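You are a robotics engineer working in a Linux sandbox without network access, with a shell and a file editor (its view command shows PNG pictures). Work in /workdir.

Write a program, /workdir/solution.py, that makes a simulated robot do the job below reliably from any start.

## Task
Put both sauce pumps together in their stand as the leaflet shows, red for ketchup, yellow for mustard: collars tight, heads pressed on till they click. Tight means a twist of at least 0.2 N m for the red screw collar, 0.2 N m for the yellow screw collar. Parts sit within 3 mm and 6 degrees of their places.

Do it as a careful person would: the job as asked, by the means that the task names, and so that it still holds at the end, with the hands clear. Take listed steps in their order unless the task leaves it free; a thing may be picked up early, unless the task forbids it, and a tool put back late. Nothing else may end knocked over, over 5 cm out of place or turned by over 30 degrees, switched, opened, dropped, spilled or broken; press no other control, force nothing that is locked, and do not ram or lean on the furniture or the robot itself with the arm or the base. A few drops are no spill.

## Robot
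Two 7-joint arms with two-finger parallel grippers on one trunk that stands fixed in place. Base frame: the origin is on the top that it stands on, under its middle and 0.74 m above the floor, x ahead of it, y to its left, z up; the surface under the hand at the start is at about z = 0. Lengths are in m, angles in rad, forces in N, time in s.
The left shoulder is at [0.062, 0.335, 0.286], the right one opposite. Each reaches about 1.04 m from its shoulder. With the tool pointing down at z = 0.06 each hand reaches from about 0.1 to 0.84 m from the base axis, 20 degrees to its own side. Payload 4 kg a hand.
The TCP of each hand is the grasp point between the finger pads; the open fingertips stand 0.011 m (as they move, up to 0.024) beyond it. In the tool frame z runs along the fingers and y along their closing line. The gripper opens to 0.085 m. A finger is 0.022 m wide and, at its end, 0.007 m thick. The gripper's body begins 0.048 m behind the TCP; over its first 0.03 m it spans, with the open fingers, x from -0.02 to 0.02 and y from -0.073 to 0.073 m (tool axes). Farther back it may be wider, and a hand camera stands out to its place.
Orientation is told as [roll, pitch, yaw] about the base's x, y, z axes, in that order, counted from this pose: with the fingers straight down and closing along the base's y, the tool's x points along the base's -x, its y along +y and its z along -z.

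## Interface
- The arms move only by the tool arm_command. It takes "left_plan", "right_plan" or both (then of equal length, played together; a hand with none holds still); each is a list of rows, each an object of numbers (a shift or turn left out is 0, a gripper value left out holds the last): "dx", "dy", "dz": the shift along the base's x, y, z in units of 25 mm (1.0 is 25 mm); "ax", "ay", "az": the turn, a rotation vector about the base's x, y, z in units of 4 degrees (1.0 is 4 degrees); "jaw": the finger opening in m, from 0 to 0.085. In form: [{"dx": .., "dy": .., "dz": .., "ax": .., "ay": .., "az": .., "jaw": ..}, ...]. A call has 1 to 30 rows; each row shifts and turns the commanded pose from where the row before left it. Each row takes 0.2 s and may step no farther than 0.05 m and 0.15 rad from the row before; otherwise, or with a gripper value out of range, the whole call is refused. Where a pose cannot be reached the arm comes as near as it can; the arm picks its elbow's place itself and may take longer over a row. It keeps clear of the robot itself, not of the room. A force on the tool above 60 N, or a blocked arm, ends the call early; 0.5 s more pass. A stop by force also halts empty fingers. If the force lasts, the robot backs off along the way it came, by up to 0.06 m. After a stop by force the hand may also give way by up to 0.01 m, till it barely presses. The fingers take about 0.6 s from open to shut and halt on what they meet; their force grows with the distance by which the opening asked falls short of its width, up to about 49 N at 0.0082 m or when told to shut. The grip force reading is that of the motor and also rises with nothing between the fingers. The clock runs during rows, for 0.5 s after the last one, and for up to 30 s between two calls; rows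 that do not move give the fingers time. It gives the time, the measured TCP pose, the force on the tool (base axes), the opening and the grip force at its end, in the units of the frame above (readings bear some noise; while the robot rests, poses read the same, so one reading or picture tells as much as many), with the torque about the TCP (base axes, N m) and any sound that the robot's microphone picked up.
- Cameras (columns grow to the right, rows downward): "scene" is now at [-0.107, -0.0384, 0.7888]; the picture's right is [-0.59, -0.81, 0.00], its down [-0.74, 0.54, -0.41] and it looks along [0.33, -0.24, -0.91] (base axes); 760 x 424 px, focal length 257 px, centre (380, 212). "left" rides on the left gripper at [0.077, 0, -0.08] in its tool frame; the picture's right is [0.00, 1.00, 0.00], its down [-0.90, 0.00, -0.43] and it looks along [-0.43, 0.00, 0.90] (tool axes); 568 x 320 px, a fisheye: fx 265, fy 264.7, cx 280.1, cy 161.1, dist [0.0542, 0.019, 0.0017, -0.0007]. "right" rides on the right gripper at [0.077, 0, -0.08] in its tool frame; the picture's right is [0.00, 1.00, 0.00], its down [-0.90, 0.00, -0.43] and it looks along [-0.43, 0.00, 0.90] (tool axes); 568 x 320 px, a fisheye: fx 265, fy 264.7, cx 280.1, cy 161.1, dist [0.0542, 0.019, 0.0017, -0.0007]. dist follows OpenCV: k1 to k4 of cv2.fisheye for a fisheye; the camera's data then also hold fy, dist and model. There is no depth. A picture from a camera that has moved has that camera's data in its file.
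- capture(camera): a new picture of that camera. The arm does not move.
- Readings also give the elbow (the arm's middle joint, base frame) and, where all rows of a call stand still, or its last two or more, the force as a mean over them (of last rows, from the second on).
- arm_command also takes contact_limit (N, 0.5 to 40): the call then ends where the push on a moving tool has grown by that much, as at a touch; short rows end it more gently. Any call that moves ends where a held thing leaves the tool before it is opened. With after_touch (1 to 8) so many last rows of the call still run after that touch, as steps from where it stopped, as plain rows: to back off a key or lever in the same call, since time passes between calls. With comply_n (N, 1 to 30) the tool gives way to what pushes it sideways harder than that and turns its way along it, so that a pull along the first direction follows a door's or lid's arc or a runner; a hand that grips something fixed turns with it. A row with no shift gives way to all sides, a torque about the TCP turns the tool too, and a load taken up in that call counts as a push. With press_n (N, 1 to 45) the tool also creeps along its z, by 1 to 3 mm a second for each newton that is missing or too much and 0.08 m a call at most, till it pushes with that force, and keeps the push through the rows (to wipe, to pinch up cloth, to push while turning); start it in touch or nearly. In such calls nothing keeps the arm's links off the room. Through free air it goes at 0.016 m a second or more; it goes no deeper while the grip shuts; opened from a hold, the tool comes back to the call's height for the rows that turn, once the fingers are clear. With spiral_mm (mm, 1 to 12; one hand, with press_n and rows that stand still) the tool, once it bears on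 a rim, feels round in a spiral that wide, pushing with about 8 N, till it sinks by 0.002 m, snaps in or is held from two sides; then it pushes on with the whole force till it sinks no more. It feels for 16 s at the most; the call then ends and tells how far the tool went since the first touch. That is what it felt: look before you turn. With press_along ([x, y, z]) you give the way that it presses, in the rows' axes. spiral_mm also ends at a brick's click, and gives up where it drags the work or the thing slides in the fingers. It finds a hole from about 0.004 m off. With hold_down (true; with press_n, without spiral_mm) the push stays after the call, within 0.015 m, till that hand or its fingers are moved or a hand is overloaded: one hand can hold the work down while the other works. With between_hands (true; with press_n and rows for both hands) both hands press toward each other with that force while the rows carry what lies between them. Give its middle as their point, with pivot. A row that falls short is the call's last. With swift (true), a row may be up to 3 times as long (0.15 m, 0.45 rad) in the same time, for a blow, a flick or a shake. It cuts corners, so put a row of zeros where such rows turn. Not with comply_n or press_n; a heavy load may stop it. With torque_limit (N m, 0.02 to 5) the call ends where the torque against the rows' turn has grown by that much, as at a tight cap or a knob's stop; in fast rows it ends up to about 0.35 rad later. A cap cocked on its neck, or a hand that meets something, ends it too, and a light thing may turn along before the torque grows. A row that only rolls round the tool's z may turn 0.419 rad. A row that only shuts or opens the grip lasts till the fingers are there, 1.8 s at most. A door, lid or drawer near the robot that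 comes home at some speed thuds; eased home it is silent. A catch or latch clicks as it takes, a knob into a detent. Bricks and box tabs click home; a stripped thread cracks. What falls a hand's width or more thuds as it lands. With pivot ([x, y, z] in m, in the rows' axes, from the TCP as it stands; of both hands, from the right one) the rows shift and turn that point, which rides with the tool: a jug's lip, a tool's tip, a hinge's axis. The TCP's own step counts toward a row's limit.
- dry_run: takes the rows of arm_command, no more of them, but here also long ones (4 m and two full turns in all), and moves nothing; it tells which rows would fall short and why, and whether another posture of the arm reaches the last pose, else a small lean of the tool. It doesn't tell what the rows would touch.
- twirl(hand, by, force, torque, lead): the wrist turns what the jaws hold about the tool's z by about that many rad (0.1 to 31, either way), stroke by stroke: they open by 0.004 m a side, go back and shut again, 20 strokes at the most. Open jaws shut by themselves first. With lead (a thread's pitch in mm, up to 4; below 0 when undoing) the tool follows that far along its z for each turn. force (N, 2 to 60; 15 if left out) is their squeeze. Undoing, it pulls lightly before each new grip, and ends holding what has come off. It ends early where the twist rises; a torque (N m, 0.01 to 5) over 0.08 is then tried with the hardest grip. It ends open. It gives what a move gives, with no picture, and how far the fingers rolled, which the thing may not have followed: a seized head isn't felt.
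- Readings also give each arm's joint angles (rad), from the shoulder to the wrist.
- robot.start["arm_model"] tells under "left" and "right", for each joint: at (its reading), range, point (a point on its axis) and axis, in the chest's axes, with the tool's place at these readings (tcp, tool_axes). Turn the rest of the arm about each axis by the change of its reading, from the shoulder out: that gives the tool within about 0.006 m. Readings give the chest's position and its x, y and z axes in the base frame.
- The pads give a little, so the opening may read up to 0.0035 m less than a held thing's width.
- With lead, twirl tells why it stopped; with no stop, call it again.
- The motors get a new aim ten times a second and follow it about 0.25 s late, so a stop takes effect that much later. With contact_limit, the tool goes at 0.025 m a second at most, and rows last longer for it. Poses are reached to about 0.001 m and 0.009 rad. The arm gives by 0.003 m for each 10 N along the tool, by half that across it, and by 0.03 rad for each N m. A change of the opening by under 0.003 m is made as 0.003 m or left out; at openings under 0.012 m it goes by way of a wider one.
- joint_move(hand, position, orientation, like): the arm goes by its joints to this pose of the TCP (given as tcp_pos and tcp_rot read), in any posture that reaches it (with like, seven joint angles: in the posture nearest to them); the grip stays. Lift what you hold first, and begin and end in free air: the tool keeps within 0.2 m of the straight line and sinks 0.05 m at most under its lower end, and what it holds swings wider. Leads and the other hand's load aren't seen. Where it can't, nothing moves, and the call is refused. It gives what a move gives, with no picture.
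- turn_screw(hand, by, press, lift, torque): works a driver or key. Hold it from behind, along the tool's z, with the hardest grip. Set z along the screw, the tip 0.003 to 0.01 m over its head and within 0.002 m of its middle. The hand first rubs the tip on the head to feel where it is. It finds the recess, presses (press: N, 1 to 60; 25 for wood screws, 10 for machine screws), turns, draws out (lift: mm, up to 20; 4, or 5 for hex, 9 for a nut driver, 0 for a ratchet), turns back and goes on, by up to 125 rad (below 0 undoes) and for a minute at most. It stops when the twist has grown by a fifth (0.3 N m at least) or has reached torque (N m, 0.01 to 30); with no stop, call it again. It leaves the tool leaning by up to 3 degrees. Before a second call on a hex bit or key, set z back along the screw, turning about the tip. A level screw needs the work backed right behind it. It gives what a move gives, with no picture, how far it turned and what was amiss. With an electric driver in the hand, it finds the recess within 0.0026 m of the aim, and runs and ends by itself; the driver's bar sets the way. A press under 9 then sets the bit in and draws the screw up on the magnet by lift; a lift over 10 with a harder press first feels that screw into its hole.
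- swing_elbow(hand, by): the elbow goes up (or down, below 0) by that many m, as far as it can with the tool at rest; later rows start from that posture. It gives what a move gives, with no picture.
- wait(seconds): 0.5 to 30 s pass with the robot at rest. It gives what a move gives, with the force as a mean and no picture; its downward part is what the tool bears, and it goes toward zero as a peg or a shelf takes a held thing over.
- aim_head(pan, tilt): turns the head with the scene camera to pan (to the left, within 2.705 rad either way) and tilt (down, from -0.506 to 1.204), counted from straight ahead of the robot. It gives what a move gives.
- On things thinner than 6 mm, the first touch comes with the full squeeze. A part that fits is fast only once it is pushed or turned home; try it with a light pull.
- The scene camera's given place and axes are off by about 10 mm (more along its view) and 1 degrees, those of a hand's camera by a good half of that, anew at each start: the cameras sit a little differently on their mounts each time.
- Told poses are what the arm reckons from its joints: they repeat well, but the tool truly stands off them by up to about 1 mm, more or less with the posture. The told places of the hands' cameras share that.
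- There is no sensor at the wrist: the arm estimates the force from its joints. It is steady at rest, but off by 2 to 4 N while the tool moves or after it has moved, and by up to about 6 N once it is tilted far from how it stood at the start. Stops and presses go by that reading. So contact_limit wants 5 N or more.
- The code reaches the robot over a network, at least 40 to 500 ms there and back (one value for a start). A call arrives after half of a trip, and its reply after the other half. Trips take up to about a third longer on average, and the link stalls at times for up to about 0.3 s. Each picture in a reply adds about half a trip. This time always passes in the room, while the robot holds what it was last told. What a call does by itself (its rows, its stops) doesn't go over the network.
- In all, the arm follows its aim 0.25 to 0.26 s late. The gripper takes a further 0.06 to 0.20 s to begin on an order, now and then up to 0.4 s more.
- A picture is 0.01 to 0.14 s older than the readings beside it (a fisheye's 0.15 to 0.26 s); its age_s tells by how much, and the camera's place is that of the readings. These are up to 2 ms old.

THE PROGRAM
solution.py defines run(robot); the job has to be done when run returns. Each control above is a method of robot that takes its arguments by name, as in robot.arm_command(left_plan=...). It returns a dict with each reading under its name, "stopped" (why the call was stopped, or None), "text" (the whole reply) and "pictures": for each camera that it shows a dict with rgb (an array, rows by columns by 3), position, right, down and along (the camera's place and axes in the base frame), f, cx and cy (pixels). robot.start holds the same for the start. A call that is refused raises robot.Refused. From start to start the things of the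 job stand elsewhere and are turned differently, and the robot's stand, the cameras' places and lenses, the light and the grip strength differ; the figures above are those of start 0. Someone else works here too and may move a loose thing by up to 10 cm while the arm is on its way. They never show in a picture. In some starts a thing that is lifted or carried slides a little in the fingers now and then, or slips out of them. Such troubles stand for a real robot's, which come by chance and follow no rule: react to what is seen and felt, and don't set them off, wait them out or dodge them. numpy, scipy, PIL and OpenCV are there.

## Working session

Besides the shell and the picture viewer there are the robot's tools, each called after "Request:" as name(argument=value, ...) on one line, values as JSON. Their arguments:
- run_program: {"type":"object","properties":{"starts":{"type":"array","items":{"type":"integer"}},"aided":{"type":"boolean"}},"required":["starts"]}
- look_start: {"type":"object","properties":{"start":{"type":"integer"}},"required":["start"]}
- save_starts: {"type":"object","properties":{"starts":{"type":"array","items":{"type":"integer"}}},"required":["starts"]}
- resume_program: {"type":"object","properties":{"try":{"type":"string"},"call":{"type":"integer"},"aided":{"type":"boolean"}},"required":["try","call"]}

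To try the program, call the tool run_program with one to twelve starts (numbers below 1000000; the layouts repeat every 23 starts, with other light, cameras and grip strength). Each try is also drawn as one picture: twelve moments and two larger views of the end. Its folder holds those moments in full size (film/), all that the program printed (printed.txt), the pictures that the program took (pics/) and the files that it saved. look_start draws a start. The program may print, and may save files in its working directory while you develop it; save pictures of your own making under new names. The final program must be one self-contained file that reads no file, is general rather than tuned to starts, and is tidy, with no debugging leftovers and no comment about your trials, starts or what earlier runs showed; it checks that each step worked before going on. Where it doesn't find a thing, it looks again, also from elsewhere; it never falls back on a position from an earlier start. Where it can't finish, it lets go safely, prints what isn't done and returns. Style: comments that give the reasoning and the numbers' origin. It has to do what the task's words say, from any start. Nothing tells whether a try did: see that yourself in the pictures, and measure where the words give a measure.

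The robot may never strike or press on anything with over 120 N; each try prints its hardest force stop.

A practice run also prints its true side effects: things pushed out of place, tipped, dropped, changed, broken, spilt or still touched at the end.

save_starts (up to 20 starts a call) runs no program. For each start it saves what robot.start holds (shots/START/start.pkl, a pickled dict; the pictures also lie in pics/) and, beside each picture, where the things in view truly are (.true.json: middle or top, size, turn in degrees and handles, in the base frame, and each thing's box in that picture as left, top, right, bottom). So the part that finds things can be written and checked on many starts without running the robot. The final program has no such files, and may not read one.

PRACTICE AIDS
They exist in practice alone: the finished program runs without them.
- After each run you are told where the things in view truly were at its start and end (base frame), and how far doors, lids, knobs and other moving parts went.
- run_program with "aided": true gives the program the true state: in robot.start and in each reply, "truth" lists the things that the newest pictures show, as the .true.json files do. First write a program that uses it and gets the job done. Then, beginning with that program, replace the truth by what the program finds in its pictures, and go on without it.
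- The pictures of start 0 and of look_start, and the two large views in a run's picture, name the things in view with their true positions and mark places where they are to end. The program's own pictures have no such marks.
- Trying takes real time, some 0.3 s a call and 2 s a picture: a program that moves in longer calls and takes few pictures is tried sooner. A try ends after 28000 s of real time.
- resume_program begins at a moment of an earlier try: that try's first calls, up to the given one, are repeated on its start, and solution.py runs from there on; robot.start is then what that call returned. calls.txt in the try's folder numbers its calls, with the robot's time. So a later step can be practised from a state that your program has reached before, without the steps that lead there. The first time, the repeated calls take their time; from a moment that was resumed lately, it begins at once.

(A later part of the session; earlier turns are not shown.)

```bash
cd /workdir && cat src/80_job.py
```

```text
# ---------------------------------------------------------------- the job

# The leaflet's steps, in its order: each part with its host, the height of the host's mouth, and what else a Place
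# takes. The pushes stay well under the 40 N that the fingers hold along their pads.
STEPS = {JAR: (STAND, 60.3, dict(depth=54.3, lean=45)),
         LID: (JAR, 100, dict(depth=6, lean=30, push=20)),
         BARREL: (LID, 25, dict(depth=111, drop=20)),
         BALL: (BARREL, 113, dict(depth=60, drop=68, lean=60)),
         SPRING: (BARREL, 113, dict(depth=58, drop=46)),
         PLUNGER: (BARREL, 113, dict(depth=18, push=22)),
         COLLAR: (PLUNGER, 66, dict(depth=38, skirt=18, lean=30)),
         HEAD: (PLUNGER, 66, dict(depth=12, lean=15, push=27))}
TOUCH = 7  # N: a moving arm's force reading is off by up to 4
RUB = 16  # N: more than a piston or a head rubs with, and too little to tip it in the fingers if it bears on a rim
PITCH = 3  # mm; a collar goes down two turns
TWIST = 0.35  # N m: the 0.2 asked for, and room for the error of a torque that is reckoned from the joints
GRIPPED = np.r_[0.8 * MM, 0.8 * MM, 0.3 * MM, 0.6 * DEG, 0.7 * DEG, 2 * DEG]  # how far a part sits off, in tool axes
SLID = np.r_[5 * MM, 0.8 * MM, 6 * MM, 1 * DEG, 4 * DEG, 8 * DEG]
OVER_PUMPS = 0.21  # a finished pump is 0.193 m high
ATTEMPTS = 6


def entered(off, place):
    """Whether a part that is so far off its place has at least passed the mouth."""
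    return np.hypot(*off.p[:2]) < 0.006 and off.p[2] < place.depth - 0.003 and off.tilt < 12 * DEG


def seated(off):
    """Whether it sits in its place: one that doesn't stands high, aslant or far aside."""
    return np.hypot(*off.p[:2]) < 0.004 and off.p[2] < 0.0025 and off.tilt < 5 * DEG


class Job:
    def __init__(self, robot):
        self.cell = Cell(robot)
        self.counter = Counter(self.cell)
        self.stand = None
        self.pumps = {sauce: {} for sauce in SAUCES}  # the parts that are in place, by kind
        self.finished = {sauce: [] for sauce in SAUCES}  # the kinds whose steps are done
        self.doubted = {}  # where things were when a picture failed to show them, during this step

    @property
    def built(self):
        return [self.stand, *(part for pump in self.pumps.values() for part in pump.values())]

    @property
    def loose(self):
        return [thing for thing in self.counter.others(*self.built) if thing.kind in STEPS]

    def place_of(self, kind, sauce):
        host, height, fitting = STEPS[kind]
        if kind is JAR:
            return Place(self.stand, (BAY_X[sauce], 0, height), **fitting)
        return Place(self.pumps[sauce][host], (0, 0, height), **fitting, yaw=self.stand.pose.yaw if kind is HEAD else None)

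    def places_aside(self, part, drop=0):
        """Places to put a part down. A ball would roll and a barrel topple, so they go to the boards or are laid down."""
        places, rest = [], BARREL.rests[1] if part.kind is BARREL else Pose()
        if part.kind in (BARREL, BALL):
            spot, depth = (SOCKET, 30) if part.kind is BARREL else (TEE, 0)
            places = [Place(board, mouth, depth) for board, mouth in on_boards(spot, self.cell.things)]
            places = [place for place in places if overlap(part.at(place.pose), self.loose) < -0.003]
        if part.kind is BALL or places and part.pose.tilt < 1:
            return places
        yaws = np.arange(0, 360 / max(part.kind.symmetry, 1), 45) if part.kind.symmetry or rest.tilt else [0]
        return places + [Place(Thing(part.kind, Pose.flat(*spot, yaw * DEG)), (0, 0, 0), 0, drop=drop, rest=rest)
                         for spot in self.counter.free_spots(part, self.stand.pose.p) for yaw in yaws]

    # ---- taking a part

    def watch(self, part, view):
        """Make sure that the part is where it was, and that nothing near it has been moved."""
        near = [thing for thing in self.counter.others(part, *self.built)
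                if thing.kind is not LEAFLET and np.linalg.norm(thing.middle - part.middle) < 0.2]
        strays = self.counter.strays(near, view) + ([] if self.counter.review(part, [view]) else [part])
        # What has been looked for and found again in the same place just doesn't show from here.
        strays = [thing for thing in strays
                  if thing not in self.doubted or np.linalg.norm(self.doubted[thing] - thing.middle) > 0.004]
        for thing in strays:
            self.doubted[thing] = thing.middle
            self.counter.lose(thing)
        if strays:
            raise Trouble(f"the {' and the '.join(map(str, strays))} is not where it was")

    def come_down(self, visit, look):
        """Bring the open fingers round a part. `look` refits the part to a picture, at each of three heights."""
        hand, part = visit.hand, visit.part
        hand.other.park()
        hand.jaw(OPEN)
        hand.travel(visit.posture, visit.top)
        planned, relative = part.at(part.pose), part.pose.inverse() @ visit.tool
        top = visit.top.p[2] - visit.tool.p[2]
        over = part.skin[:, 2].max() + 0.015 - visit.tool.p[2] - (gripper(OPEN) @ np.r_[visit.tool.R[2], -1]).min()

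        def tool(rise):
            look(part, hand.look())
            if np.linalg.norm(part.middle - planned.middle) > 0.005 or part.pose.apart(planned.pose)[1] > 8 * DEG:
                raise Trouble(f"the {part} lies otherwise than it seemed from afar")
            return (part.pose @ relative).shifted(rise * EZ + (rise > 0) * visit.entry * [1, 1, 0])

        if over < top - 0.025:
            hand.glide(tool(over))
        hand.glide(tool(min(over, top)), jaw=visit.opening)
        for offset in [visit.entry] * bool(visit.entry.any()) + [0]:
            goal = (part.pose @ relative).shifted(offset)
            if not hand.glide(goal, 0.025, contact_limit=8) and hand.pose.apart(goal)[0] > 0.002:
                raise Trouble(f"the fingers met something on their way to the {part}")
        hand.settle(tool(0))

    def take(self, visit):
        hand, part = visit.hand, visit.part
        part.pose = visit.tool @ visit.grip.tool.inverse()  # of its equivalent poses, the one that the grip means
        self.come_down(visit, self.watch)
        hand.jaw(0)
        self.counter.touched.add(part)
        if abs(hand.gap - visit.grip.width) > 0.003:
            hand.jaw(max(visit.opening, hand.gap + LETTING_GO))
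            self.counter.lose(part)
            raise Trouble(f"the fingers did not close on the {part} as they should")
        self.cell.things.remove(part)
        hold = hand.pose.inverse() @ part.pose
        centred = -(hold @ visit.grip.tool).p[1] * EY  # the fingers have pushed it to their middle
        hand.load, hand.hold, hand.width = part, hold.shifted(centred), hand.gap
        hand.glide(hand.aim.shifted(0.02 * EZ), 0.04)
        hand.glide(hand.aim.shifted((visit.top.p[2] - hand.aim.p[2]) * EZ))
        self.review_load(hand, hand.look())

    def review_load(self, hand, view):
        """Fit the part in the fingers; unless it is clearly seen to have slid, it is taken to sit firm."""
        tool, part = hand.pose, hand.load
        if part.kind in (BALL, SPRING):  # between the pads too little of them shows
            return
        pads, held = tool @ Pose((fingertip(hand.gap) - 0.008) * EZ), tool @ hand.hold

        def fitted(pose, slack, reaches, handicap):
            thing = part.at(pose)
            fit([([thing], slack, pads)], [view], self.cell.things, reaches)
            share, n = support(thing, [view], self.cell.things, 0.0015)  # so near, a camera's own error shows
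            return share * n / (n + 10) - handicap, thing.pose

        options = [(0.2, held), fitted(held, GRIPPED, (6, 4, 2.5, 1.5, 1.5), 0)]
        if options[-1][0] < 0.8:  # a looser fit always finds more edges, so it has to win by a margin
            options += [fitted(held.turned(swing * DEG * tool.R[:, 1], pads.p).shifted(-slide * MM * EZ), SLID,
                               (12, 8, 5, 3, 2, 1.5), 0.12) for slide in (0, 6) for swing in (0, -8, 8)]
        hand.hold = tool.inverse() @ max(options, key=lambda option: option[0])[1]

    # ---- leaving a part

    def sight(self, host, views, *parts):
        """Copies of a host and of what is built with it, moved as one body to where these pictures show them.

        Working relative to these, the errors of arm and camera drop out. The `parts` may hide some of them.
        """
        body = [thing for thing in self.built if thing not in parts] if host in self.built else [host]
        copies = {thing: thing.at(thing.pose) for thing in body}
        if host in self.cell.things:
            others = [*parts, *self.counter.others(*parts, *body)]
            fit([(list(copies.values()), spread(1.2, 0.4, 0.1, 0.3))], views, others, (5, 3, 2, 1.5))
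        return copies

    def sight_host(self, host, views, *parts):
        """Where the host is in these pictures. It has some play in its own seat, and a plunger may lean."""
        copies = self.sight(host, views, *parts)
        if host in self.cell.things:
            others = [*parts, *(copies.get(thing, thing) for thing in self.counter.others(host, *parts))]
            play = spread(0.6, 0.1, 1 if host.kind is PLUNGER else 0.1, 0.4)
            fit([([copies[host]], play, Pose(copies[host].pose.p))], views, others, (4, 2.5, 1.5, 1.5))
        return copies[host]

    def leave(self, visit):
        """Carry the part to its place, put it in and let go."""
        hand, place, part = visit.hand, visit.place, visit.hand.load
        hand.travel(visit.posture, visit.top)
        seen, mouth = copy.copy(place), max(place.depth, visit.drop)

        def tool(rise):
            pose = seen.pose_near(visit.tool @ hand.hold, part.kind)
            return pose.shifted(rise * EZ + (rise > 0) * seen.aside) @ hand.hold.inverse()

        for attempt in range(4):
            for rise in (0.025, 0.008)[attempt > 0:]:
                hand.glide(tool(mouth + rise))
                view = hand.look()
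                self.review_load(hand, view)
                seen.host = self.sight_host(place.host, [view], part.at(hand.pose @ hand.hold))
            # A part that is let fall is let go at the height where the fingers have room, however it sits in them.
            goal = tool(0).shifted((visit.tool.p[2] - tool(0).p[2]) * EZ) if visit.drop else tool(0)
            if place.host.kind is STAND:
                went_in = self.tip_in(hand, goal, place.depth)
            else:
                hand.settle(tool(mouth + 0.005))
                went_in = self.lower(hand, goal, seen, visit.drop, spiral=4 + 1.5 * attempt)
            if went_in:
                break
        else:
            raise Trouble(f"the {part} does not go into its place")
        hand.load, part.pose = None, place.pose_near(hand.pose @ hand.hold, part.kind)
        self.cell.things.append(part)
        hand.jaw(visit.opening)
        self.rise(hand, visit)

    def lower(self, hand, goal, place, drop, spiral):
        """Down to the goal, and slowest at the mouth, since a stop acts 0.25 s late. Returns whether the part is in."""
        aim = goal.shifted(hand.aim.p - hand.pose.p - (0 if drop else MM) * EZ)
        inside = aim.shifted(max(place.depth - drop - 0.003, 0) * EZ + place.aside)
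        if hand.glide(inside, 0.004, contact_limit=TOUCH) and inside.p[2] > aim.p[2]:
            hand.glide(aim, 0.01, contact_limit=TOUCH)

        def caught():
            """A loose part has to be home by now; a push fit only has to be past the mouth."""
            return hand.pose.p[2] - goal.p[2] > (place.depth - 0.0035 if place.push else 0.0025)

        if place.push and caught():
            hand.push(RUB)
        for _ in range(2 if place.depth and hand.load.kind is not BALL else 0):  # a collar meets two rims
            height = hand.pose.p[2]
            if caught():
                hand.push(RUB if place.push else TOUCH + 3, spiral_mm=spiral)
                hand.line_up(goal.p, 0.0012)  # the spiral drags the part aside within its play
            if height - hand.pose.p[2] < 0.002:
                break
        if caught():
            return False
        if place.push:
            hand.push(place.push)
            hand.line_up(goal.p, 0.0012 if hand.load.kind is LID else 0)
        return True

    def tip_in(self, hand, goal, depth):
        """A jar has 1.2 mm of play in its bay, and swings in the fingers if it meets the rim.

        So one corner goes in first, well clear of the walls, and these then guide it. Returns whether it is in.
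        """
        jar = goal @ hand.hold
        side, end = np.copysign(1, (hand.arm.shoulder - jar.p) @ jar.R[:, :2])  # the tool tips toward its shoulder
        corner = jar((side * 0.029, end * 0.055, depth))

        def tool(across, along, down, roll, pitch):
            """Shifted toward the corner's two walls, in mm, and tipped about that corner, in degrees."""
            tipped = goal.shifted(depth * EZ).turned(jar.R @ [-end * pitch, side * roll, 0] * DEG, corner)
            return tipped.shifted(jar.R @ [side * across, end * along, -down] * MM)

        hand.settle(tool(-3, -3, -5, 6, 3))  # the other corners are then 6 mm higher
        way = [(tool(-3, -3, 3.5, 6, 3), 0.004, TOUCH),
               *((tool(*stage), 0.01, RUB) for stage in ((-3, 2, 3.5, 6, 3), (-3, 1.5, 4, 6, 0), (2, 1.5, 4, 6, 0),
                                                         (1.5, 1.5, 4.5, 0, 0), (0.5, 0.5, 12, 0, 0))),
               (goal, 0.025, RUB)]
        for pose, speed, limit in way:
            if not hand.glide(pose, speed, contact_limit=limit):
                break
        return hand.pose.p[2] - goal.p[2] < depth / 2  # from there it slides home by its own weight

    def rise(self, hand, visit):
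        hand.glide(hand.aim.shifted(0.015 * EZ), 0.03)
        hand.glide(hand.aim.shifted(max(visit.top.p[2] - hand.aim.p[2], 0) * EZ))

    def inspect(self, hand, part, place, count=2):
        """Look at a part from several sides. Returns its pose relative to its place; None if it isn't seen there."""
        hand.jaw(OPEN)
        views = self.counter.look_round(hand, part.pose(part.kind.height * EZ), count, 0.2, (45, 30), [hand.look()])
        copies = self.sight(place.host, views, part)
        error = copies[place.host].pose @ place.host.pose.inverse()
        fitted, others = part.at(error @ part.pose), [copies.get(thing, thing) for thing in self.counter.others(part)]
        play = spread(0.8 if part.kind is PLUNGER else 1.5, 3, 3, 4)  # a piston stays in its bore, however it leans
        fit([([fitted], play, Pose(fitted.pose.p))], views, others, (8, 5, 3, 2, 1.5))
        return (error @ place.pose).inverse() @ fitted.pose if support(fitted, views, others)[0] >= FOUND else None

    def check_bore(self, hand, part, barrel):
        """Make sure that a ball or a spring is in its barrel; in doubt, with the other camera too."""
        for eye in (hand, hand.other):
            eye.jaw(OPEN)
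            for view in self.counter.look_round(eye, barrel.pose(BARREL.height * EZ), 1, 0.16, (0.1, 3)):
                if shows_in_bore(part.kind, self.sight_host(barrel, [view]), view):
                    return
        self.counter.lose(part)
        raise Trouble(f"the {part} is not in the barrel")

    # ---- the steps

    def move(self, part, places, depth=0):
        """Bring a part to one of the places, or a step nearer to that. Returns the last visit if it got there."""
        planner = Planner(self.cell, part, self.loose)
        plan = planner.transfer(places) or not depth and planner.transfer(self.places_aside(part))
        if not plan:
            self.counter.lose(part)  # it may lie otherwise than it seemed
            raise Trouble(f"no hand can move the {part}")
        take, leave = plan
        if take.blockers or leave.blockers:
            blocker = (take.blockers + leave.blockers)[0]
            if depth == 2:
                raise Trouble(f"the {part} and the {blocker} are in each other's way")
            self.move(blocker, self.places_aside(blocker), depth + 1)
            return None
        self.take(take)
        far, angle = take.hand.hold.apart(take.grip.tool.inverse())
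        if far > 0.004 or angle > 8 * DEG:
            leave = self.way_to_leave(take.hand, [leave.place])
        self.leave(leave)
        return leave if leave.place in places else None

    def way_to_leave(self, hand, places):
        """A visit that suits the way in which the part now sits in the fingers."""
        planner, grip = Planner(self.cell, hand.load, self.loose), Grip(hand.hold.inverse(), hand.gap, proven=True)
        visit = planner.best_visit(hand, planner.leavings(grip, places), hand.joints)
        if not visit or visit.blockers:
            raise Trouble(f"the {hand.load} can't be put there as it is held")
        return visit

    def choose(self, kind, sauce):
        """The loose part for a step; of two alike the nearer."""
        for search in (self.counter.search_nearby, self.counter.search_everywhere):
            search()
            parts = [thing for thing in self.loose if thing.kind is kind and (thing.colour == sauce or thing.colour not in SAUCES)]
            if parts:
                return min(parts, key=lambda part: np.linalg.norm(part.middle - self.stand.middle))
        raise Trouble(f"no {kind.name} was found for the {sauce} pump")

    def clear_stand(self):
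        """Put aside the parts that lie in the bays, or that the pumps would shut in."""
        pumps = [Thing(PUMP, self.place_of(JAR, sauce).pose) for sauce in SAUCES]
        for part in sorted(self.loose, key=lambda part: -part.kind.height):
            for _ in range(3):
                depth = overlap(part, pumps)
                if part.kind is JAR or depth < -0.045 or depth < -0.002 and Planner(self.cell, part, self.loose, pumps).can_take():
                    break
                self.move(part, self.places_aside(part), 1)

    def put_in(self, kind, sauce):
        place = self.place_of(kind, sauce)
        for _ in range(5):
            part = self.choose(kind, sauce)
            if visit := self.move(part, [place]):
                break
        else:
            raise Trouble(f"the {part} did not get to its place")
        if kind in (BALL, SPRING):
            self.check_bore(visit.hand, part, place.host)
        else:
            self.check(visit.hand, part, place)
        self.pumps[sauce][kind] = part

    def check(self, hand, part, place):
        """Make sure that a part is in its place, and note how it sits there. If it isn't, it counts as loose."""
        for count in (4,) if part.kind is HEAD else (2, 4):  # in doubt, and at a spout, look from all sides
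            off = self.inspect(hand, part, place, count)
            if off and seated(off):
                break
        if off and part.kind in (PLUNGER, HEAD) and entered(off, place):  # these stay as they are left
            part.pose = place.pose @ off
        elif off and seated(off):  # no other part can lean, or has more than about 1.2 mm of play
            part.pose = place.pose @ Pose(off.p.clip(-0.0012, 0.0012) * [1, 1, 0], turn(off.yaw * EZ))
        else:
            for pump in self.pumps.values():
                if pump.get(part.kind) is part:
                    del pump[part.kind]
            if off:
                part.pose = place.pose @ off
            else:
                self.counter.lose(part)
            raise Trouble(f"the {part} does not sit in its place")

    def best_hand(self, part, visits):
        """The best of these visits to a part that is in place, by either hand."""
        planner = Planner(self.cell, part, self.loose)
        visits = [planner.best_visit(hand, visits, hand.joints) for hand in self.cell.hands]
        visits = [visit for visit in visits if visit and not visit.blockers]
        if not visits:
            raise Trouble(f"no hand reaches the {part} from above")
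        return min(visits, key=lambda visit: visit.cost + visit.seconds + 8 * visit.hand.parked)

    def over_pump(self, part):
        """Bring the open fingers, straight from above, round a part that is in place. Returns the visit."""
        planner = Planner(self.cell, part, self.loose)
        # A head swings between the pads when held by its cap; its spout is a lever.
        ways = list(side_grips(HEAD, 7, (16, 22), (11,), (90,), (-52,))) if part.kind is HEAD else grips(part.kind)
        best = min(grip.cost for grip in ways)
        visit = self.best_hand(part, [visit for grip in ways if grip.cost < best + 0.5 for visit in planner.takings(grip)])
        visit.part = part.at(part.pose)

        def look(thing, view):
            thing.pose = self.sight_host(part, [view]).pose

        self.come_down(visit, look)
        return visit

    def tighten(self, sauce):
        collar = self.pumps[sauce][COLLAR]
        visit = self.over_pump(collar)
        hand = visit.hand
        reply = self.cell.call("twirl", hand=hand.name, by=20, lead=PITCH, torque=TWIST)
        hand.aim = hand.pose
        self.rise(hand, visit)
        seat = Place(self.pumps[sauce][LID], (0, 0, 25), 12)
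        collar.pose = seat.pose
        off = self.inspect(hand, collar, seat)
        if off and not seated(off):
            collar.pose = seat.pose.shifted(off.p[2] * EZ)
        if "torque asked for" not in str(reply["stopped"]) or not off or not seated(off):
            raise Trouble(f"the {collar} is not tight")

    def press(self, head):
        """Push a head down with the shut fingertips, some 6 N at a time, till it snaps."""
        grip = Grip(Pose((0, 0, HEAD.height + 0.009 + fingertip(0)), TOOL_DOWN), 0)
        visits = [Visit(head, grip, head.pose @ turned @ grip.tool, 0, 0) for turned in equivalents(Pose(), COLLAR)]
        visit = self.best_hand(head, visits)
        hand = visit.hand
        hand.other.park()
        hand.travel(visit.posture, visit.top)
        hand.jaw(0)
        hand.glide(visit.tool, 0.04)
        rest = hand.read("contact_force")[2]
        for _ in range(20):
            hand.rows([{"dz": -0.08}, {}, {}, {}])
            hand.aim = hand.aim.shifted(-0.002 * EZ)
            if "snap" in self.cell.heard or hand.read("contact_force")[2] - rest > 50:  # the robot stops at 60 N
                break
        self.rise(hand, visit)
        return hand

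    def click(self, sauce):
        head, place = self.pumps[sauce][HEAD], self.place_of(HEAD, sauce)
        if "snap" not in self.cell.heard:
            self.check(self.press(head), head, place)
        if "snap" not in self.cell.heard or head.pose.p[2] - place.pose.p[2] > 0.003:
            self.cell.heard = ""
            raise Trouble(f"the {head} has not clicked home")

    def straighten(self, part, place):
        """Bring a plunger or a head into line with its pump. It isn't lifted: that would pull the barrel out."""
        for leeway in (1, 1.2, 1.4, 1.5):  # a part is measured to about 1 mm and 1 degree
            off = place.pose_near(part.pose, part.kind).inverse() @ part.pose
            high = off.p[2] / 0.002 if part.kind is PLUNGER else 0
            spout = np.arccos(off.R[1, 1].clip(-1, 1)) if part.kind is HEAD else 0  # 1.7 degrees are 2 mm at its tip
            if max(high, off.tilt / (3.5 * DEG), spout / (1.7 * DEG)) < leeway:
                return
            visit = self.over_pump(part)
            hand, seen = visit.hand, visit.part.pose
            goal = seen @ Pose(R=off.R.T) @ seen.inverse() @ hand.aim
            hand.jaw(0)
            hand.glide(goal, 0.005, contact_limit=25)
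            if high > 0.75:
                hand.push(place.push + 6)
                hand.line_up(goal.p)
            hand.jaw(visit.opening)
            self.rise(hand, visit)
            part.pose = place.pose_near(part.pose, part.kind)
            self.check(hand, part, place)
        raise Trouble(f"the {part} does not stay in line")

    def step(self, kind, sauce):
        if kind is JAR:
            self.counter.search_nearby()
            self.clear_stand()
        if kind not in self.pumps[sauce]:
            self.put_in(kind, sauce)
        if kind is COLLAR:
            self.tighten(sauce)
        if kind is HEAD:
            self.click(sauce)
        if kind in (PLUNGER, HEAD):
            part, place = self.pumps[sauce][kind], self.place_of(kind, sauce)
            self.straighten(part, place)
            part.pose = place.pose_near(part.pose, kind)

    def set_down(self, hand):
        """The last resort: leave the load on a free spot just as it is held, and see afterward how it lies."""
        hand.check_load()
        poses = [Pose(spot + (OVER_PUMPS + hand.sag) * EZ, turn(yaw * DEG * EZ) @ hand.pose.R)
                 for spot in self.counter.free_spots(hand.load, self.stand.pose.p) for yaw in range(0, 360, 45)]
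        with contextlib.suppress(Trouble):
            hand.travel(*hand.best_of(poses, np.zeros(len(poses))))
        top = hand.aim
        hand.glide(top.shifted((hand.sag - top.p[2]) * EZ), 0.025, contact_limit=TOUCH)
        self.let_go(hand)
        hand.glide(top, 0.06)

    def let_go(self, hand):
        """Open the fingers, without knowing where their load is going to lie."""
        part, hand.load = hand.load, None
        part.pose = hand.pose @ hand.hold
        self.counter.lose(part)
        hand.jaw(hand.gap + LETTING_GO)

    def withdraw(self):
        """After trouble: the hands go up, and put down what they still hold."""
        for hand in self.cell.hands:
            if hand.load and hand.dropped():
                self.let_go(hand)
            rise = OVER_PUMPS + hand.sag - hand.pose.p[2]
            if rise > 0:
                hand.aim = hand.pose
                hand.glide(hand.aim.shifted(rise * EZ), 0.06)
            with contextlib.suppress(Trouble):
                if hand.load:
                    self.leave(self.way_to_leave(hand, self.places_aside(hand.load, drop=8)))
            if hand.load:
                self.set_down(hand)

    def run(self):
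        self.stand = self.counter.survey()
        for kind, sauce in itertools.product(STEPS, SAUCES):
            self.doubted, self.cell.heard = {}, ""
            for attempt in range(ATTEMPTS if len(self.finished[sauce]) == list(STEPS).index(kind) else 0):
                self.cell.setbacks = attempt
                try:
                    self.withdraw()
                    self.step(kind, sauce)
                    self.finished[sauce].append(kind)
                    break
                except Trouble as trouble:
                    print(f"{sauce} {kind.name}: {trouble}")


def run(robot):
    job = Job(robot)
    try:
        job.run()
        job.withdraw()
        for hand in job.cell.hands:
            hand.park()
    except Trouble as trouble:
        print(trouble)
    for sauce, finished in job.finished.items():
        missing = [kind.name for kind in STEPS if kind not in finished]
        print(f"{sauce} pump: " + (f"not done: {', '.join(missing)}" if missing else "done"))
```

```bash
cd /workdir && cat src/30_things.py src/35_parts.py src/40_arm.py src/50_fit.py
```

```text
# ---------------------------------------------------------------- the things of the job

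class Kind:
    """A shape. `symmetry` is how often it repeats in a turn about its z (0: it is round).

    `lying` lists the turns (rotation vectors in degrees) to its other stable poses; `marks` are coloured patches.
    """

    def __init__(self, name, solids, symmetry=1, lying=(), marks=()):
        self.name, self.solids, self.symmetry, self.marks = name, solids, symmetry, marks
        self.skin = np.vstack([solid.skin(max(0.006, (solid.a + solid.b) / 8)) for solid in solids])
        self.core = np.array([solid.at((solid.z0 + solid.z1) / 2 * EZ) for solid in solids])
        self.middle = (self.skin.min(0) + self.skin.max(0)) / 2
        self.radius = np.linalg.norm(self.skin - self.middle, axis=1).max() + 0.005
        self.height = self.skin[:, 2].max()
        self.rests = [Pose(-(R @ self.middle) * [1, 1, 0] - (self.skin @ R[2]).min() * EZ, R)
                      for R in turn(np.array([(0, 0, 0), *lying]) * DEG)]


class Thing:
    def __init__(self, kind, pose=None, colour=None):
        self.kind, self.pose, self.colour = kind, pose or Pose(), colour

    def __str__(self):
        return f"{self.colour} {self.kind.name}" if self.colour in SAUCES else self.kind.name

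    def at(self, pose):
        return Thing(self.kind, pose, self.colour)

    @property
    def middle(self):
        return self.pose(self.kind.middle)

    @property
    def marks(self):
        return [mark.at(self.pose @ mark.pose) for mark in self.kind.marks]

    @property
    def skin(self):
        return self.pose(self.kind.skin)

    @property
    def balls(self):
        return np.insert(self.skin, 3, 0.0, axis=1)

    def distance(self, points):
        q = self.pose.local(points)
        return np.min([solid.distance(q) for solid in self.kind.solids], 0)

    def crossed(self, points, eye):
        q, eye = self.pose.local(points), self.pose.local(eye)
        return sum(solid.crossed(q, eye) for solid in self.kind.solids)


def clearance(balls, things, floor=0.0, enough=0.06):
    """For each set of spheres (..., sphere, 4) the room to the counter and to the things, up to `enough`."""
    centres, radii = balls[..., :3], balls[..., 3]
    room = np.minimum(centres[..., 2] - radii - floor, enough)
    low, high = centres.reshape(-1, 3).min(0), centres.reshape(-1, 3).max(0)
    for thing in things:
        middle, reach = thing.middle, thing.kind.radius + enough
        if np.linalg.norm(middle - middle.clip(low, high)) < reach + radii.max():
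            near = ((centres - middle) ** 2).sum(-1) < (reach + radii) ** 2
            room[near] = np.minimum(room[near], thing.distance(centres[near]) - radii[near])
    return room.min(-1)


def carried(balls, p, R):
    """Spheres given in a moving frame, for each of its positions p and axes R."""
    centres = balls[:, :3] @ R.transpose(0, 2, 1) + p[:, None]
    return np.dstack([centres, np.tile(balls[:, 3], (len(p), 1))])


SAUCES = ("red", "yellow")

# The mast of the head camera stands at the origin and leans back.
MAST = Thing(Kind("mast", [cylinder(125, 0, 120), box(260, 80, 0, 900, x=-80)]))


def patch(colour, x, width, low, high, frame):
    """A coloured rectangle on the -y face of this frame; in mm."""
    return Thing(Kind("patch", [box(width, high - low, 0, 0.1, x=x, y=(low + high) / 2, rims="t")]),
                 frame @ Pose(R=turn(90 * DEG * EX)), colour)


# The shapes, in mm, as measured in close pictures. A part's frame has its foot at the origin and z up.
# The stand's x runs along the row of bays; its labels face -y, the red one on the bay at -x.
BAY_X = {"red": -52, "yellow": 52}
STAND = Kind("stand", [box(228, 138, 0, 6, rims="t"),
                       *(box(66, 118, 6, 60.3, x=x, hole=box(60.4, 112.4, 6, 60.3, rims="t")) for x in BAY_X.values()),
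                       *(cylinder(10, 8.4, 8.6, x=x, y=y, rims="b") for x in (-103, 103) for y in (-58, 58))],
             marks=[patch(colour, x, 60, 13, 51, Pose((0, -0.0595, 0))) for colour, x in BAY_X.items()])
JAR = Kind("jar", [box(58, 110, 0, 100, 6, hole=box(53, 105, 2, 100, 4, rims="tb"))], 2,
           [(0, 90, 0), (90, 0, 0)])
LID = Kind("lid", [box(52, 104, 0, 6, 4, rims="b"), box(58, 110, 6, 10, 5, hole=cylinder(28, 6, 10, rims=""), rims="tb"),
                   cylinder(34, 10, 25, hole=cylinder(28, 10, 25, rims="t"), rims="ts")], 2)
BARREL = Kind("barrel", [cylinder(10, 0, 46, rims="bs"), cylinder(18, 44, 51, rims=""),
                         cylinder(26, 51, 110, hole=cylinder(20, 66, 110, rims=""), rims="s"),
                         cylinder(34, 110, 113, hole=cylinder(20, 110, 113, rims="t"), rims="t")], 0, [(86, 0, 0)])
BALL = Kind("ball", [cylinder(12, 0, 12, rims="o")], 0)
SPRING = Kind("spring", [cylinder(18, 0, 40)], 0, [(90, 0, 0)])
PLUNGER = Kind("plunger", [cylinder(19, 1, 11), cylinder(10, 0, 66, rims="ts")], 0, [(94, 0, 0)])
COLLAR = Kind("collar", [cylinder(45, 0, 18), cylinder(19, 18, 24, hole=cylinder(11.4, 18, 24, rims="t"), rims="t")], 0)
HEAD = Kind("head", [cylinder(26, 0, 25, rims="bs"), cylinder(35, 25, 30, rims="t"),
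                     rod(7, (0, -13, 19), (0, -69, 19)), rod(7, (0, -69, 19), (0, -76, 6))])
PUMP = Kind("pump", [box(58, 110, 0, 104), cylinder(45, 104, 170)])  # the room that one takes before its head is on
# The two drying boards are mirror images: a socket for the barrel, one for the plunger, a peg, and the ball's tee.
BOARDS = [Kind("board", [box(160, 110, 0, 10, rims="t"),
                         box(28, 28, 10, 40, x=50 * side, y=25, hole=cylinder(10.4, 10, 40, rims="t")),
                         box(32, 32, 10, 22, x=-5 * side, y=25, hole=cylinder(20, 10, 22, rims="t")),
                         cylinder(11, 10, 25, x=-55 * side, y=25),
                         cylinder(10, 10, 22, x=50 * side, y=-30, rims="")]) for side in (1, -1)]
TEE, SOCKET = (50, -30, 21), (50, 25, 40)  # where the ball's foot rests, and the mouth of the barrel's socket
SHEET = box(420, 4, 0, 303)
SHEET.at = Pose((0, -0.0945, 0.002), turn(-30 * DEG * EX))
LEAFLET = Kind("leaflet", [SHEET, box(420, 193, 0, 4, rims=""), box(340, 100, 4, 140, y=40, rims="")],
               marks=[patch(colour, x, 29, 18, 71, SHEET.at @ Pose((0, -0.0025, 0)))
                      for colour, x in (("red", 101), ("yellow", 149.5))])  # the two lids in its view from above


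def on_boards(spot, things):
    """The boards among the things, each with this spot of it."""
    return [(thing, np.multiply(spot, (1 if thing.kind is BOARDS[0] else -1, 1, 1)))
            for thing in things if thing.kind in BOARDS]


# ---------------------------------------------------------------- the arm's kinematics and bulk

OPEN = 0.085
CAMERA = Pose((0.077, 0, -0.08), orthonormal(np.transpose([[0, 1, 0], [-0.9, 0, -0.43], [-0.43, 0, 0.9]])))
UPPER_ARM_AND_FOREARM = 0.735  # shoulder to wrist, from the arm model
WRIST_TO_TCP = 0.31
LIMIT_MARGIN = 0.15  # nearer a joint limit the robot swings its elbow to escape it


def fingertip(gap):
    """How far the tips stand beyond the TCP. The fingers ride on 57.5 mm links: 11 mm open, 24 mm shut."""
    return 0.0112 + np.sqrt(0.0575 ** 2 - (gap / 2 - 0.0057) ** 2) - 0.044


@functools.lru_cache(maxsize=None)
def gripper_balls(gap_mm):
    """The gripper with its cameras as spheres: rows of x, y, z, radius in the tool frame."""
    y, tip = gap_mm / 2, fingertip(gap_mm * MM) / MM
    knuckle, driver = (y + 25, tip - 52), (52 + 0.12 * gap_mm, -70 - 0.2 * gap_mm)
    links = [((-7, 0, 7), (y + 4, tip - 4), (y + 4, tip - 35), 4),  # pad
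             ((-4, 4), (y + 9, tip - 11), (y + 10, tip - 35), 5),  # its backing
             ((-6, 6), (y + 10, tip - 45), knuckle, 9),
             ((-5, 5), knuckle, driver, 10),
             ((-12, 12), (y + 11, tip - 52), (15, -82), 8)]
    balls = [(x, side * along[0], along[1], radius)
             for xs, a, b, radius in links for x in xs for side in (-1, 1)
             for along in np.linspace(a, b, int(np.hypot(*np.subtract(a, b)) / radius / 1.3) + 2)]
    balls += [(0, side * 18, -73, 26) for side in (-1, 1)]  # palm
    balls += [(0, 0, z, 41) for z in (-105, -130, -160, -190)]
    balls += [(85, 0, -97, 30), (55, 0, -115, 25)]  # the hand camera and its bracket
    balls += [(55, y, -165, 26) for y in (-28, 0, 28)]  # the wrist's own camera housing
    return np.array(balls) * MM


def gripper(gap):
    return gripper_balls(round(min(gap, OPEN) / MM))


class Arm:
    """Kinematics from the model that the robot tells at the start. All calls take batches of postures."""

    def __init__(self, start, name):
        model = start["arm_model"][name]
        chest = Pose(start["chest position"], orthonormal(np.transpose(start["chest axes"])))
        self.zero = np.array(model["at"])
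        self.low, self.high = np.transpose(model["range"]) + [[LIMIT_MARGIN], [-LIMIT_MARGIN]]
        self.points, self.axes = chest(model["point"]), unit(model["axis"]) @ chest.R.T
        self.tool = chest @ Pose(model["tcp"], orthonormal(np.transpose(model["tool_axes"])))
        self.shoulder = np.append(self.points[0, :2], self.points[1, 2])
        # Random postures, looked up by where they put the wrist and the tool, seed the solver.
        library = np.random.default_rng(0).uniform(self.low, self.high, (120000, 7))
        p, R, joints, _ = self.forward(library)
        usable = (joints[:, 3, 2] > joints[:, [1, 5], 2].mean(1)) & (R[:, 2, 2] < 0.4) & (p[:, 2] < 0.6)
        self.library = library[usable]
        self.index = cKDTree(self._key(p[usable], R[usable]))

    @staticmethod
    def _key(p, R):
        return np.hstack([p - WRIST_TO_TCP * R[:, :, 2], 0.25 * R[:, :, 2], 0.08 * R[:, :, 0]])

    def forward(self, q):
        """The TCP's position and axes, and a point on each joint with the joint's axis."""
        q = np.atleast_2d(q) - self.zero
        R, shift = np.tile(np.eye(3), (len(q), 1, 1)), np.zeros((len(q), 3))
        points, axes = np.empty((2, len(q), 7, 3))
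        for i, (point, axis) in enumerate(zip(self.points, self.axes)):
            points[:, i], axes[:, i] = R @ point + shift, R @ axis
            cross, angle = np.cross(np.eye(3), axis), q[:, i, None, None]
            R = R @ (np.eye(3) + np.sin(angle) * cross + (1 - np.cos(angle)) * (cross @ cross))
            shift = points[:, i] - R @ point
        return R @ self.tool.p + shift, R @ self.tool.R, points, axes

    def pose(self, q):
        p, R, _, _ = self.forward(q)
        return Pose(p[0], R[0])

    def link_balls(self, q):
        """Spheres along the links from the shoulder to the gripper, as (postures, spheres, 4)."""
        _, _, joints, _ = self.forward(q)
        centres = [joints[:, a] + share * (joints[:, b] - joints[:, a])
                   for a, b, n in ((1, 3, 9), (3, 5, 7), (5, 6, 4)) for share in np.arange(n) / n]
        radii = np.repeat([0.065, 0.055, 0.05], [10, 7, 3])  # the joints' housings bulge sideways
        return np.dstack([np.stack(centres, 1), np.tile(radii, (len(joints), 1))])

    def solve(self, p, R, q, rounds, near=None):
        """Damped least squares. With `near`, the spare freedom lifts the elbow and stays near that posture."""
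        for k in range(rounds + 1):
            p1, R1, points, axes = self.forward(q)
            error = np.hstack([p - p1, 0.3 * turn_vector(R @ R1.transpose(0, 2, 1))])
            if k == rounds:
                return q, np.linalg.norm(error, axis=1)
            jacobian = np.dstack([np.cross(axes, p1[:, None] - points), 0.3 * axes])
            inverse = jacobian @ np.linalg.inv(jacobian.transpose(0, 2, 1) @ jacobian + 1e-4 * np.eye(6))
            step = (inverse @ error[..., None])[..., 0]
            if near is not None and k < rounds - 5:
                wish = 0.1 * (near - q).clip(-1, 1)
                wish[:, :3] += 4 * np.cross(axes[:, :3], points[:, 3:4] - points[:, :3])[..., 2]
                wish += 2 * ((self.low + 0.25 - q).clip(0) - (q - self.high + 0.25).clip(0))
                step += wish - (inverse @ (jacobian.transpose(0, 2, 1) @ wish[..., None]))[..., 0]
            step *= np.minimum(1, 0.4 / np.abs(step).max(1).clip(1e-9))[:, None]
            q = (q + step).clip(self.low, self.high)

    def spans(self, pose):
        """A quick test that rules out poses beyond the arm's length."""
        return np.linalg.norm(pose.p - WRIST_TO_TCP * pose.axis - self.shoulder) < UPPER_ARM_AND_FOREARM - 0.003

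    def postures(self, poses, near, seeds=10):
        """For each pose its postures as (cost, joint angles), the best first."""
        if not poses:
            return []
        p, R = np.array([pose.p for pose in poses]), np.array([pose.R for pose in poses])
        q = self.library[self.index.query(self._key(p, R), seeds)[1]]
        q[:, 0] = near
        q, error = self.solve(p.repeat(seeds, 0), R.repeat(seeds, 0), q.reshape(-1, 7), 24, near)
        _, _, joints, _ = self.forward(q)
        # The cost is about the seconds of travel, with more for a low elbow and for cramped joints.
        reach = unit(joints[:, 5] - self.shoulder)
        elbow = joints[:, 3] - self.shoulder
        sideways = 1 - unit(elbow - reach * (elbow * reach).sum(1)[:, None])[:, 2]
        cramped = (0.2 - np.minimum(q - self.low, self.high - q)).clip(0).sum(1)
        cost = 2 * np.abs(q - near).max(1) + 0.5 * np.abs(q - near).sum(1) + 6 * sideways + 20 * cramped
        cost[error > 3e-4] = np.inf
        found = []
        for costs, angles in zip(cost.reshape(-1, seeds), q.reshape(-1, seeds, 7)):
            found.append([])
            for i in np.argsort(costs)[:np.isfinite(costs).sum()]:
                if all(np.abs(angles[i] - other).max() > 0.3 for _, other in found[-1]):
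                    found[-1].append((costs[i], angles[i]))
        return found

    def follow(self, q, poses):
        """The postures that straight rows through these poses lead to; None where they would fall short."""
        path = [q]
        for pose in poses:
            start = self.pose(path[-1])
            n = int(np.dot(start.apart(pose), (1 / 0.02, 1 / 0.1))) + 1
            for between in (start.towards(pose, (k + 1) / n) for k in range(n)):
                q, error = self.solve(between.p[None], between.R[None], path[-1][None], 3)
                if error[0] > 1e-3 or np.abs(q[0] - path[-1]).max() > 0.35:
                    return None
                path.append(q[0])


# ---------------------------------------------------------------- fitting shapes to the edges in pictures

CHROMA = {"red": np.array([1.0, -1.0, 0.0]), "yellow": np.array([0.3, 0.7, -1.0]), "blue": np.array([-3.0, 1.0, 2.0])}


def has_colour(rgb, colour):
    """Ratios of the channels, which hold in light and in shade."""
    r, g, b = np.moveaxis(np.asarray(rgb, np.float32) + 4, -1, 0)
    if colour == "red":
        return (r > 1.35 * g) & (g < 1.35 * b) & (r > g + 14)
    if colour == "yellow":
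        return (g > 1.27 * b) & (r > 0.95 * g) & (r < 1.5 * g) & (g > b + 14)
    if colour == "blue":
        return (b > 1.08 * r) & (g > 1.05 * r) & (b < 1.15 * g)  # the board is a pale blue
    return ~(has_colour(rgb, "red") | has_colour(rgb, "yellow"))


def visible_edges(thing, view, others):
    """A thing's edge points that the view shows: points, pixels, outward picture normals, and two flags.

    `lit`: an end face lies inside the edge. `inner`: 2 where the thing itself lies outside it, too; 1 where another
    of its colour may.
    """
    eye, size = view.pose.p, view.pixel_size(thing.middle)
    step = MM * round(min(max(2.5 * size, thing.kind.radius / 25), 0.012) / MM + 0.5)
    found = [solid.edges(thing.pose.local(eye), step) for solid in thing.kind.solids]
    points, tangents, normals, lit = map(np.concatenate, zip(*found))
    points, tangents, normals = thing.pose(points), tangents @ thing.pose.R.T, normals @ thing.pose.R.T
    pixels = view.project(points)
    keep = np.unique((pixels / 2).round() @ [1, 1e4], return_index=True)[1]  # an edge seen end-on counts for little
    keep = keep[view.shows(pixels[keep])]
    if len(keep):
        sight = unit(thing.middle - eye)
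        for other in [thing, *others]:
            offset = other.middle - eye
            if np.linalg.norm(np.cross(offset, sight)) < other.kind.radius + 1.5 * thing.kind.radius:
                keep = keep[other.crossed(points[keep], eye) < 0.0004]
    points, pixels = points[keep], pixels[keep]
    across = unit(view.project(points + 1e-4 * tangents[keep]) - pixels)[:, ::-1] * [-1, 1]
    across *= np.sign(((view.project(points + 1e-3 * normals[keep]) - pixels) * across).sum(1) + 1e-9)[:, None]
    beyond = eye + 2 * view.rays(pixels + 1.5 * across)
    inner = 2 * (thing.crossed(beyond, eye) > 0)
    for other in others:
        if other.colour == thing.colour in SAUCES and np.linalg.norm(other.middle - thing.middle) < 0.12:
            inner = np.maximum(inner, other.crossed(beyond, eye) > 0)
    # An inner edge that runs close beside a coloured outline is lost in it.
    clear = (inner < 2) | (thing.colour not in CHROMA) | (thing.crossed(eye + 2 * view.rays(pixels + 3.5 * across), eye) > 0)
    return points[clear], pixels[clear], across[clear], lit[keep][clear], inner[clear]


def find_edges(view, colour, pixels, across, lit, inner, reach):
    """Search up to `reach` pixels along each normal. Returns the offset of the edge and its clarity, 0 to 1."""
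    offsets = np.arange(-reach - 2.5, reach + 2.6, 0.5)
    along = across[:, ::-1] * [-1, 1]
    line = pixels[:, None] + offsets[:, None] * across[:, None]
    image = view.glitter if colour == "wire" else view.smooth
    left, right = sample(image, line + along[:, None]), sample(image, line - along[:, None])
    profile = (left + right) / 2
    fall = profile[:, 2:-4] - profile[:, 4:-2]  # inside less outside, a pixel apart
    strength = np.linalg.norm(fall, axis=2) / np.sqrt(3)
    allowed = has_colour(profile[:, :-6], colour)
    if colour in CHROMA:
        # A coloured outline is where the colour ends; shadows beside it have none.
        strength = np.where(inner[:, None], strength, (fall @ CHROMA[colour]).clip(0) + 0.25 * strength)
        allowed &= has_colour(profile[:, 6:], colour) | (inner < 2)[:, None]
    else:
        # The light comes from above, so the top of a thin wall is brighter than what lies beside it.
        allowed &= (fall.sum(2) > 0) | ~(lit | (colour == "wire"))[:, None]
    before, middle, after = strength[:, :-2], strength[:, 1:-1], strength[:, 2:]
    offsets = offsets[4:-4]
    merit = np.sqrt(middle) * np.exp(-(1.3 * offsets / reach) ** 2)
    merit *= (middle > before) & (middle >= after) & allowed[:, 1:-1]
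    best = np.arange(len(pixels)), merit.argmax(1)
    before, middle, after = before[best], middle[best], after[best]
    sideways = np.linalg.norm((left - right)[:, 4:-4][best], axis=1) / np.sqrt(12)
    clarity = ((middle - 2.5) / 5).clip(0, 1) * (1.5 - 2 * sideways / (middle + 1e-6)).clip(0, 1) * (merit[best] > 0)
    return offsets[best[1]] + (0.25 * (before - after) / (before - 2 * middle + after - 1e-6)).clip(-0.3, 0.3), clarity


def match(thing, view, others, reach):
    """Edge points, how their picture offsets change as they shift, the offsets found, and their clarity."""
    found = [(np.zeros((0, 3)), np.zeros((0, 3)), np.zeros(0), np.zeros(0))]
    for piece in filter(view.faces, [thing, *thing.marks]):
        points, pixels, across, lit, inner = visible_edges(piece, view, others if piece is thing else [thing, *others])
        if len(points):
            moves = view.project(points[:, None] + 1e-5 * np.eye(3)) - pixels[:, None]
            found.append((points, (moves * across[:, None]).sum(2) / 1e-5,
                          *find_edges(view, piece.colour, pixels, across, lit, inner, reach)))
    return map(np.concatenate, zip(*found))


def support(thing, views, others=(), leeway=0.0007):
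    """The share of a thing's visible edges that the pictures bear out, and the number of those edge points.

    An edge may lie off by a pixel or so and the `leeway`; the shapes are good to about 0.7 mm.
    """
    found = total = 0.0
    for view in views:
        slack = 0.8 + leeway / view.pixel_size(thing.middle)
        _, _, offsets, clarity = match(thing, view, others, max(2, round(slack)))
        found, total = found + (clarity * np.exp(-(offsets / slack) ** 4)).sum(), total + len(offsets)
    return found / (total + 1), total


def spread(xy=0.0, z=0.0, tilt=0.0, yaw=0.0):
    """How far a pose may be off, in mm and degrees, as shifts and turns."""
    return np.array([xy * MM, xy * MM, z * MM, tilt * DEG, tilt * DEG, yaw * DEG]) + 1e-7


VIEW_SPREAD = spread(0.3, 0.3, 0.06, 0.06)  # a told pose is off by up to 1 mm, by posture


def fit(groups, views, others=(), reaches=(4, 2.5, 1.5, 1.5), mounts=None):
    """Gauss-Newton on edge offsets. Moves each group of things, given as (things, spread[, frame]), as one body.

    With `mounts` (camera: spread) the cameras' mounts are fitted as well.
    """
    mounts = mounts or {}
    spreads = np.concatenate([group[1] for group in groups] + [VIEW_SPREAD] * len(views) + list(mounts.values()))
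    blocks = np.arange(len(spreads)).reshape(-1, 6)
    moved = np.zeros(len(spreads))
    everything = [thing for group in groups for thing in group[0]] + list(others)
    for reach in reaches:
        normal, right = np.diag(spreads ** -2.0), -moved * spreads ** -2.0
        frames = [group[2] if len(group) > 2 else Pose(group[0][0].middle) for group in groups]
        for (g, group), (v, view) in itertools.product(enumerate(groups), enumerate(views)):
            for thing in group[0]:
                rest = [other for other in everything if other is not thing]
                points, gradient, offsets, clarity = match(thing, view, rest, reach)
                if not len(points):
                    continue
                by_thing, by_camera = (np.hstack([gradient @ f.R, np.cross(points - f.p, gradient) @ f.R])
                                       for f in (frames[g], view.pose))
                columns, parts = [g, len(groups) + v], [by_thing, -by_camera]
                if view.camera in mounts:
                    columns.append(len(groups) + len(views) + list(mounts).index(view.camera))
                    parts.append(-by_camera)
                jacobian, index = np.hstack(parts), blocks[columns].ravel()
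                jitter = moved[blocks[len(groups) + v]]
                weight = clarity / (1 + ((offsets + by_camera @ jitter) / (0.3 * reach)) ** 2)
                weight /= 1 + weight.sum() / 25  # the points of one edge err alike, so many tell little more than few
                weight *= (thing.colour != "wire") * 1.5 + 0.5  # an edge is good to 0.7 px, a coil's to twice that
                normal[np.ix_(index, index)] += jacobian.T @ (weight[:, None] * jacobian)
                right[index] += jacobian.T @ (weight * (offsets + by_camera @ jitter))
        step = spreads * np.linalg.solve(normal * np.outer(spreads, spreads), right * spreads)
        moved += step
        for group, frame, block in zip(groups, frames, step[blocks]):
            for thing in group[0]:
                thing.pose = thing.pose.turned(frame.R @ block[3:], frame.p).shifted(frame.R @ block[:3])
        for camera, block in zip(mounts, step[blocks[len(groups) + len(views):]]):
            camera.mount = camera.mount @ Pose(block[:3], turn(block[3:]))
            for view in views:
                view.pose = view.told @ view.camera.mount
```

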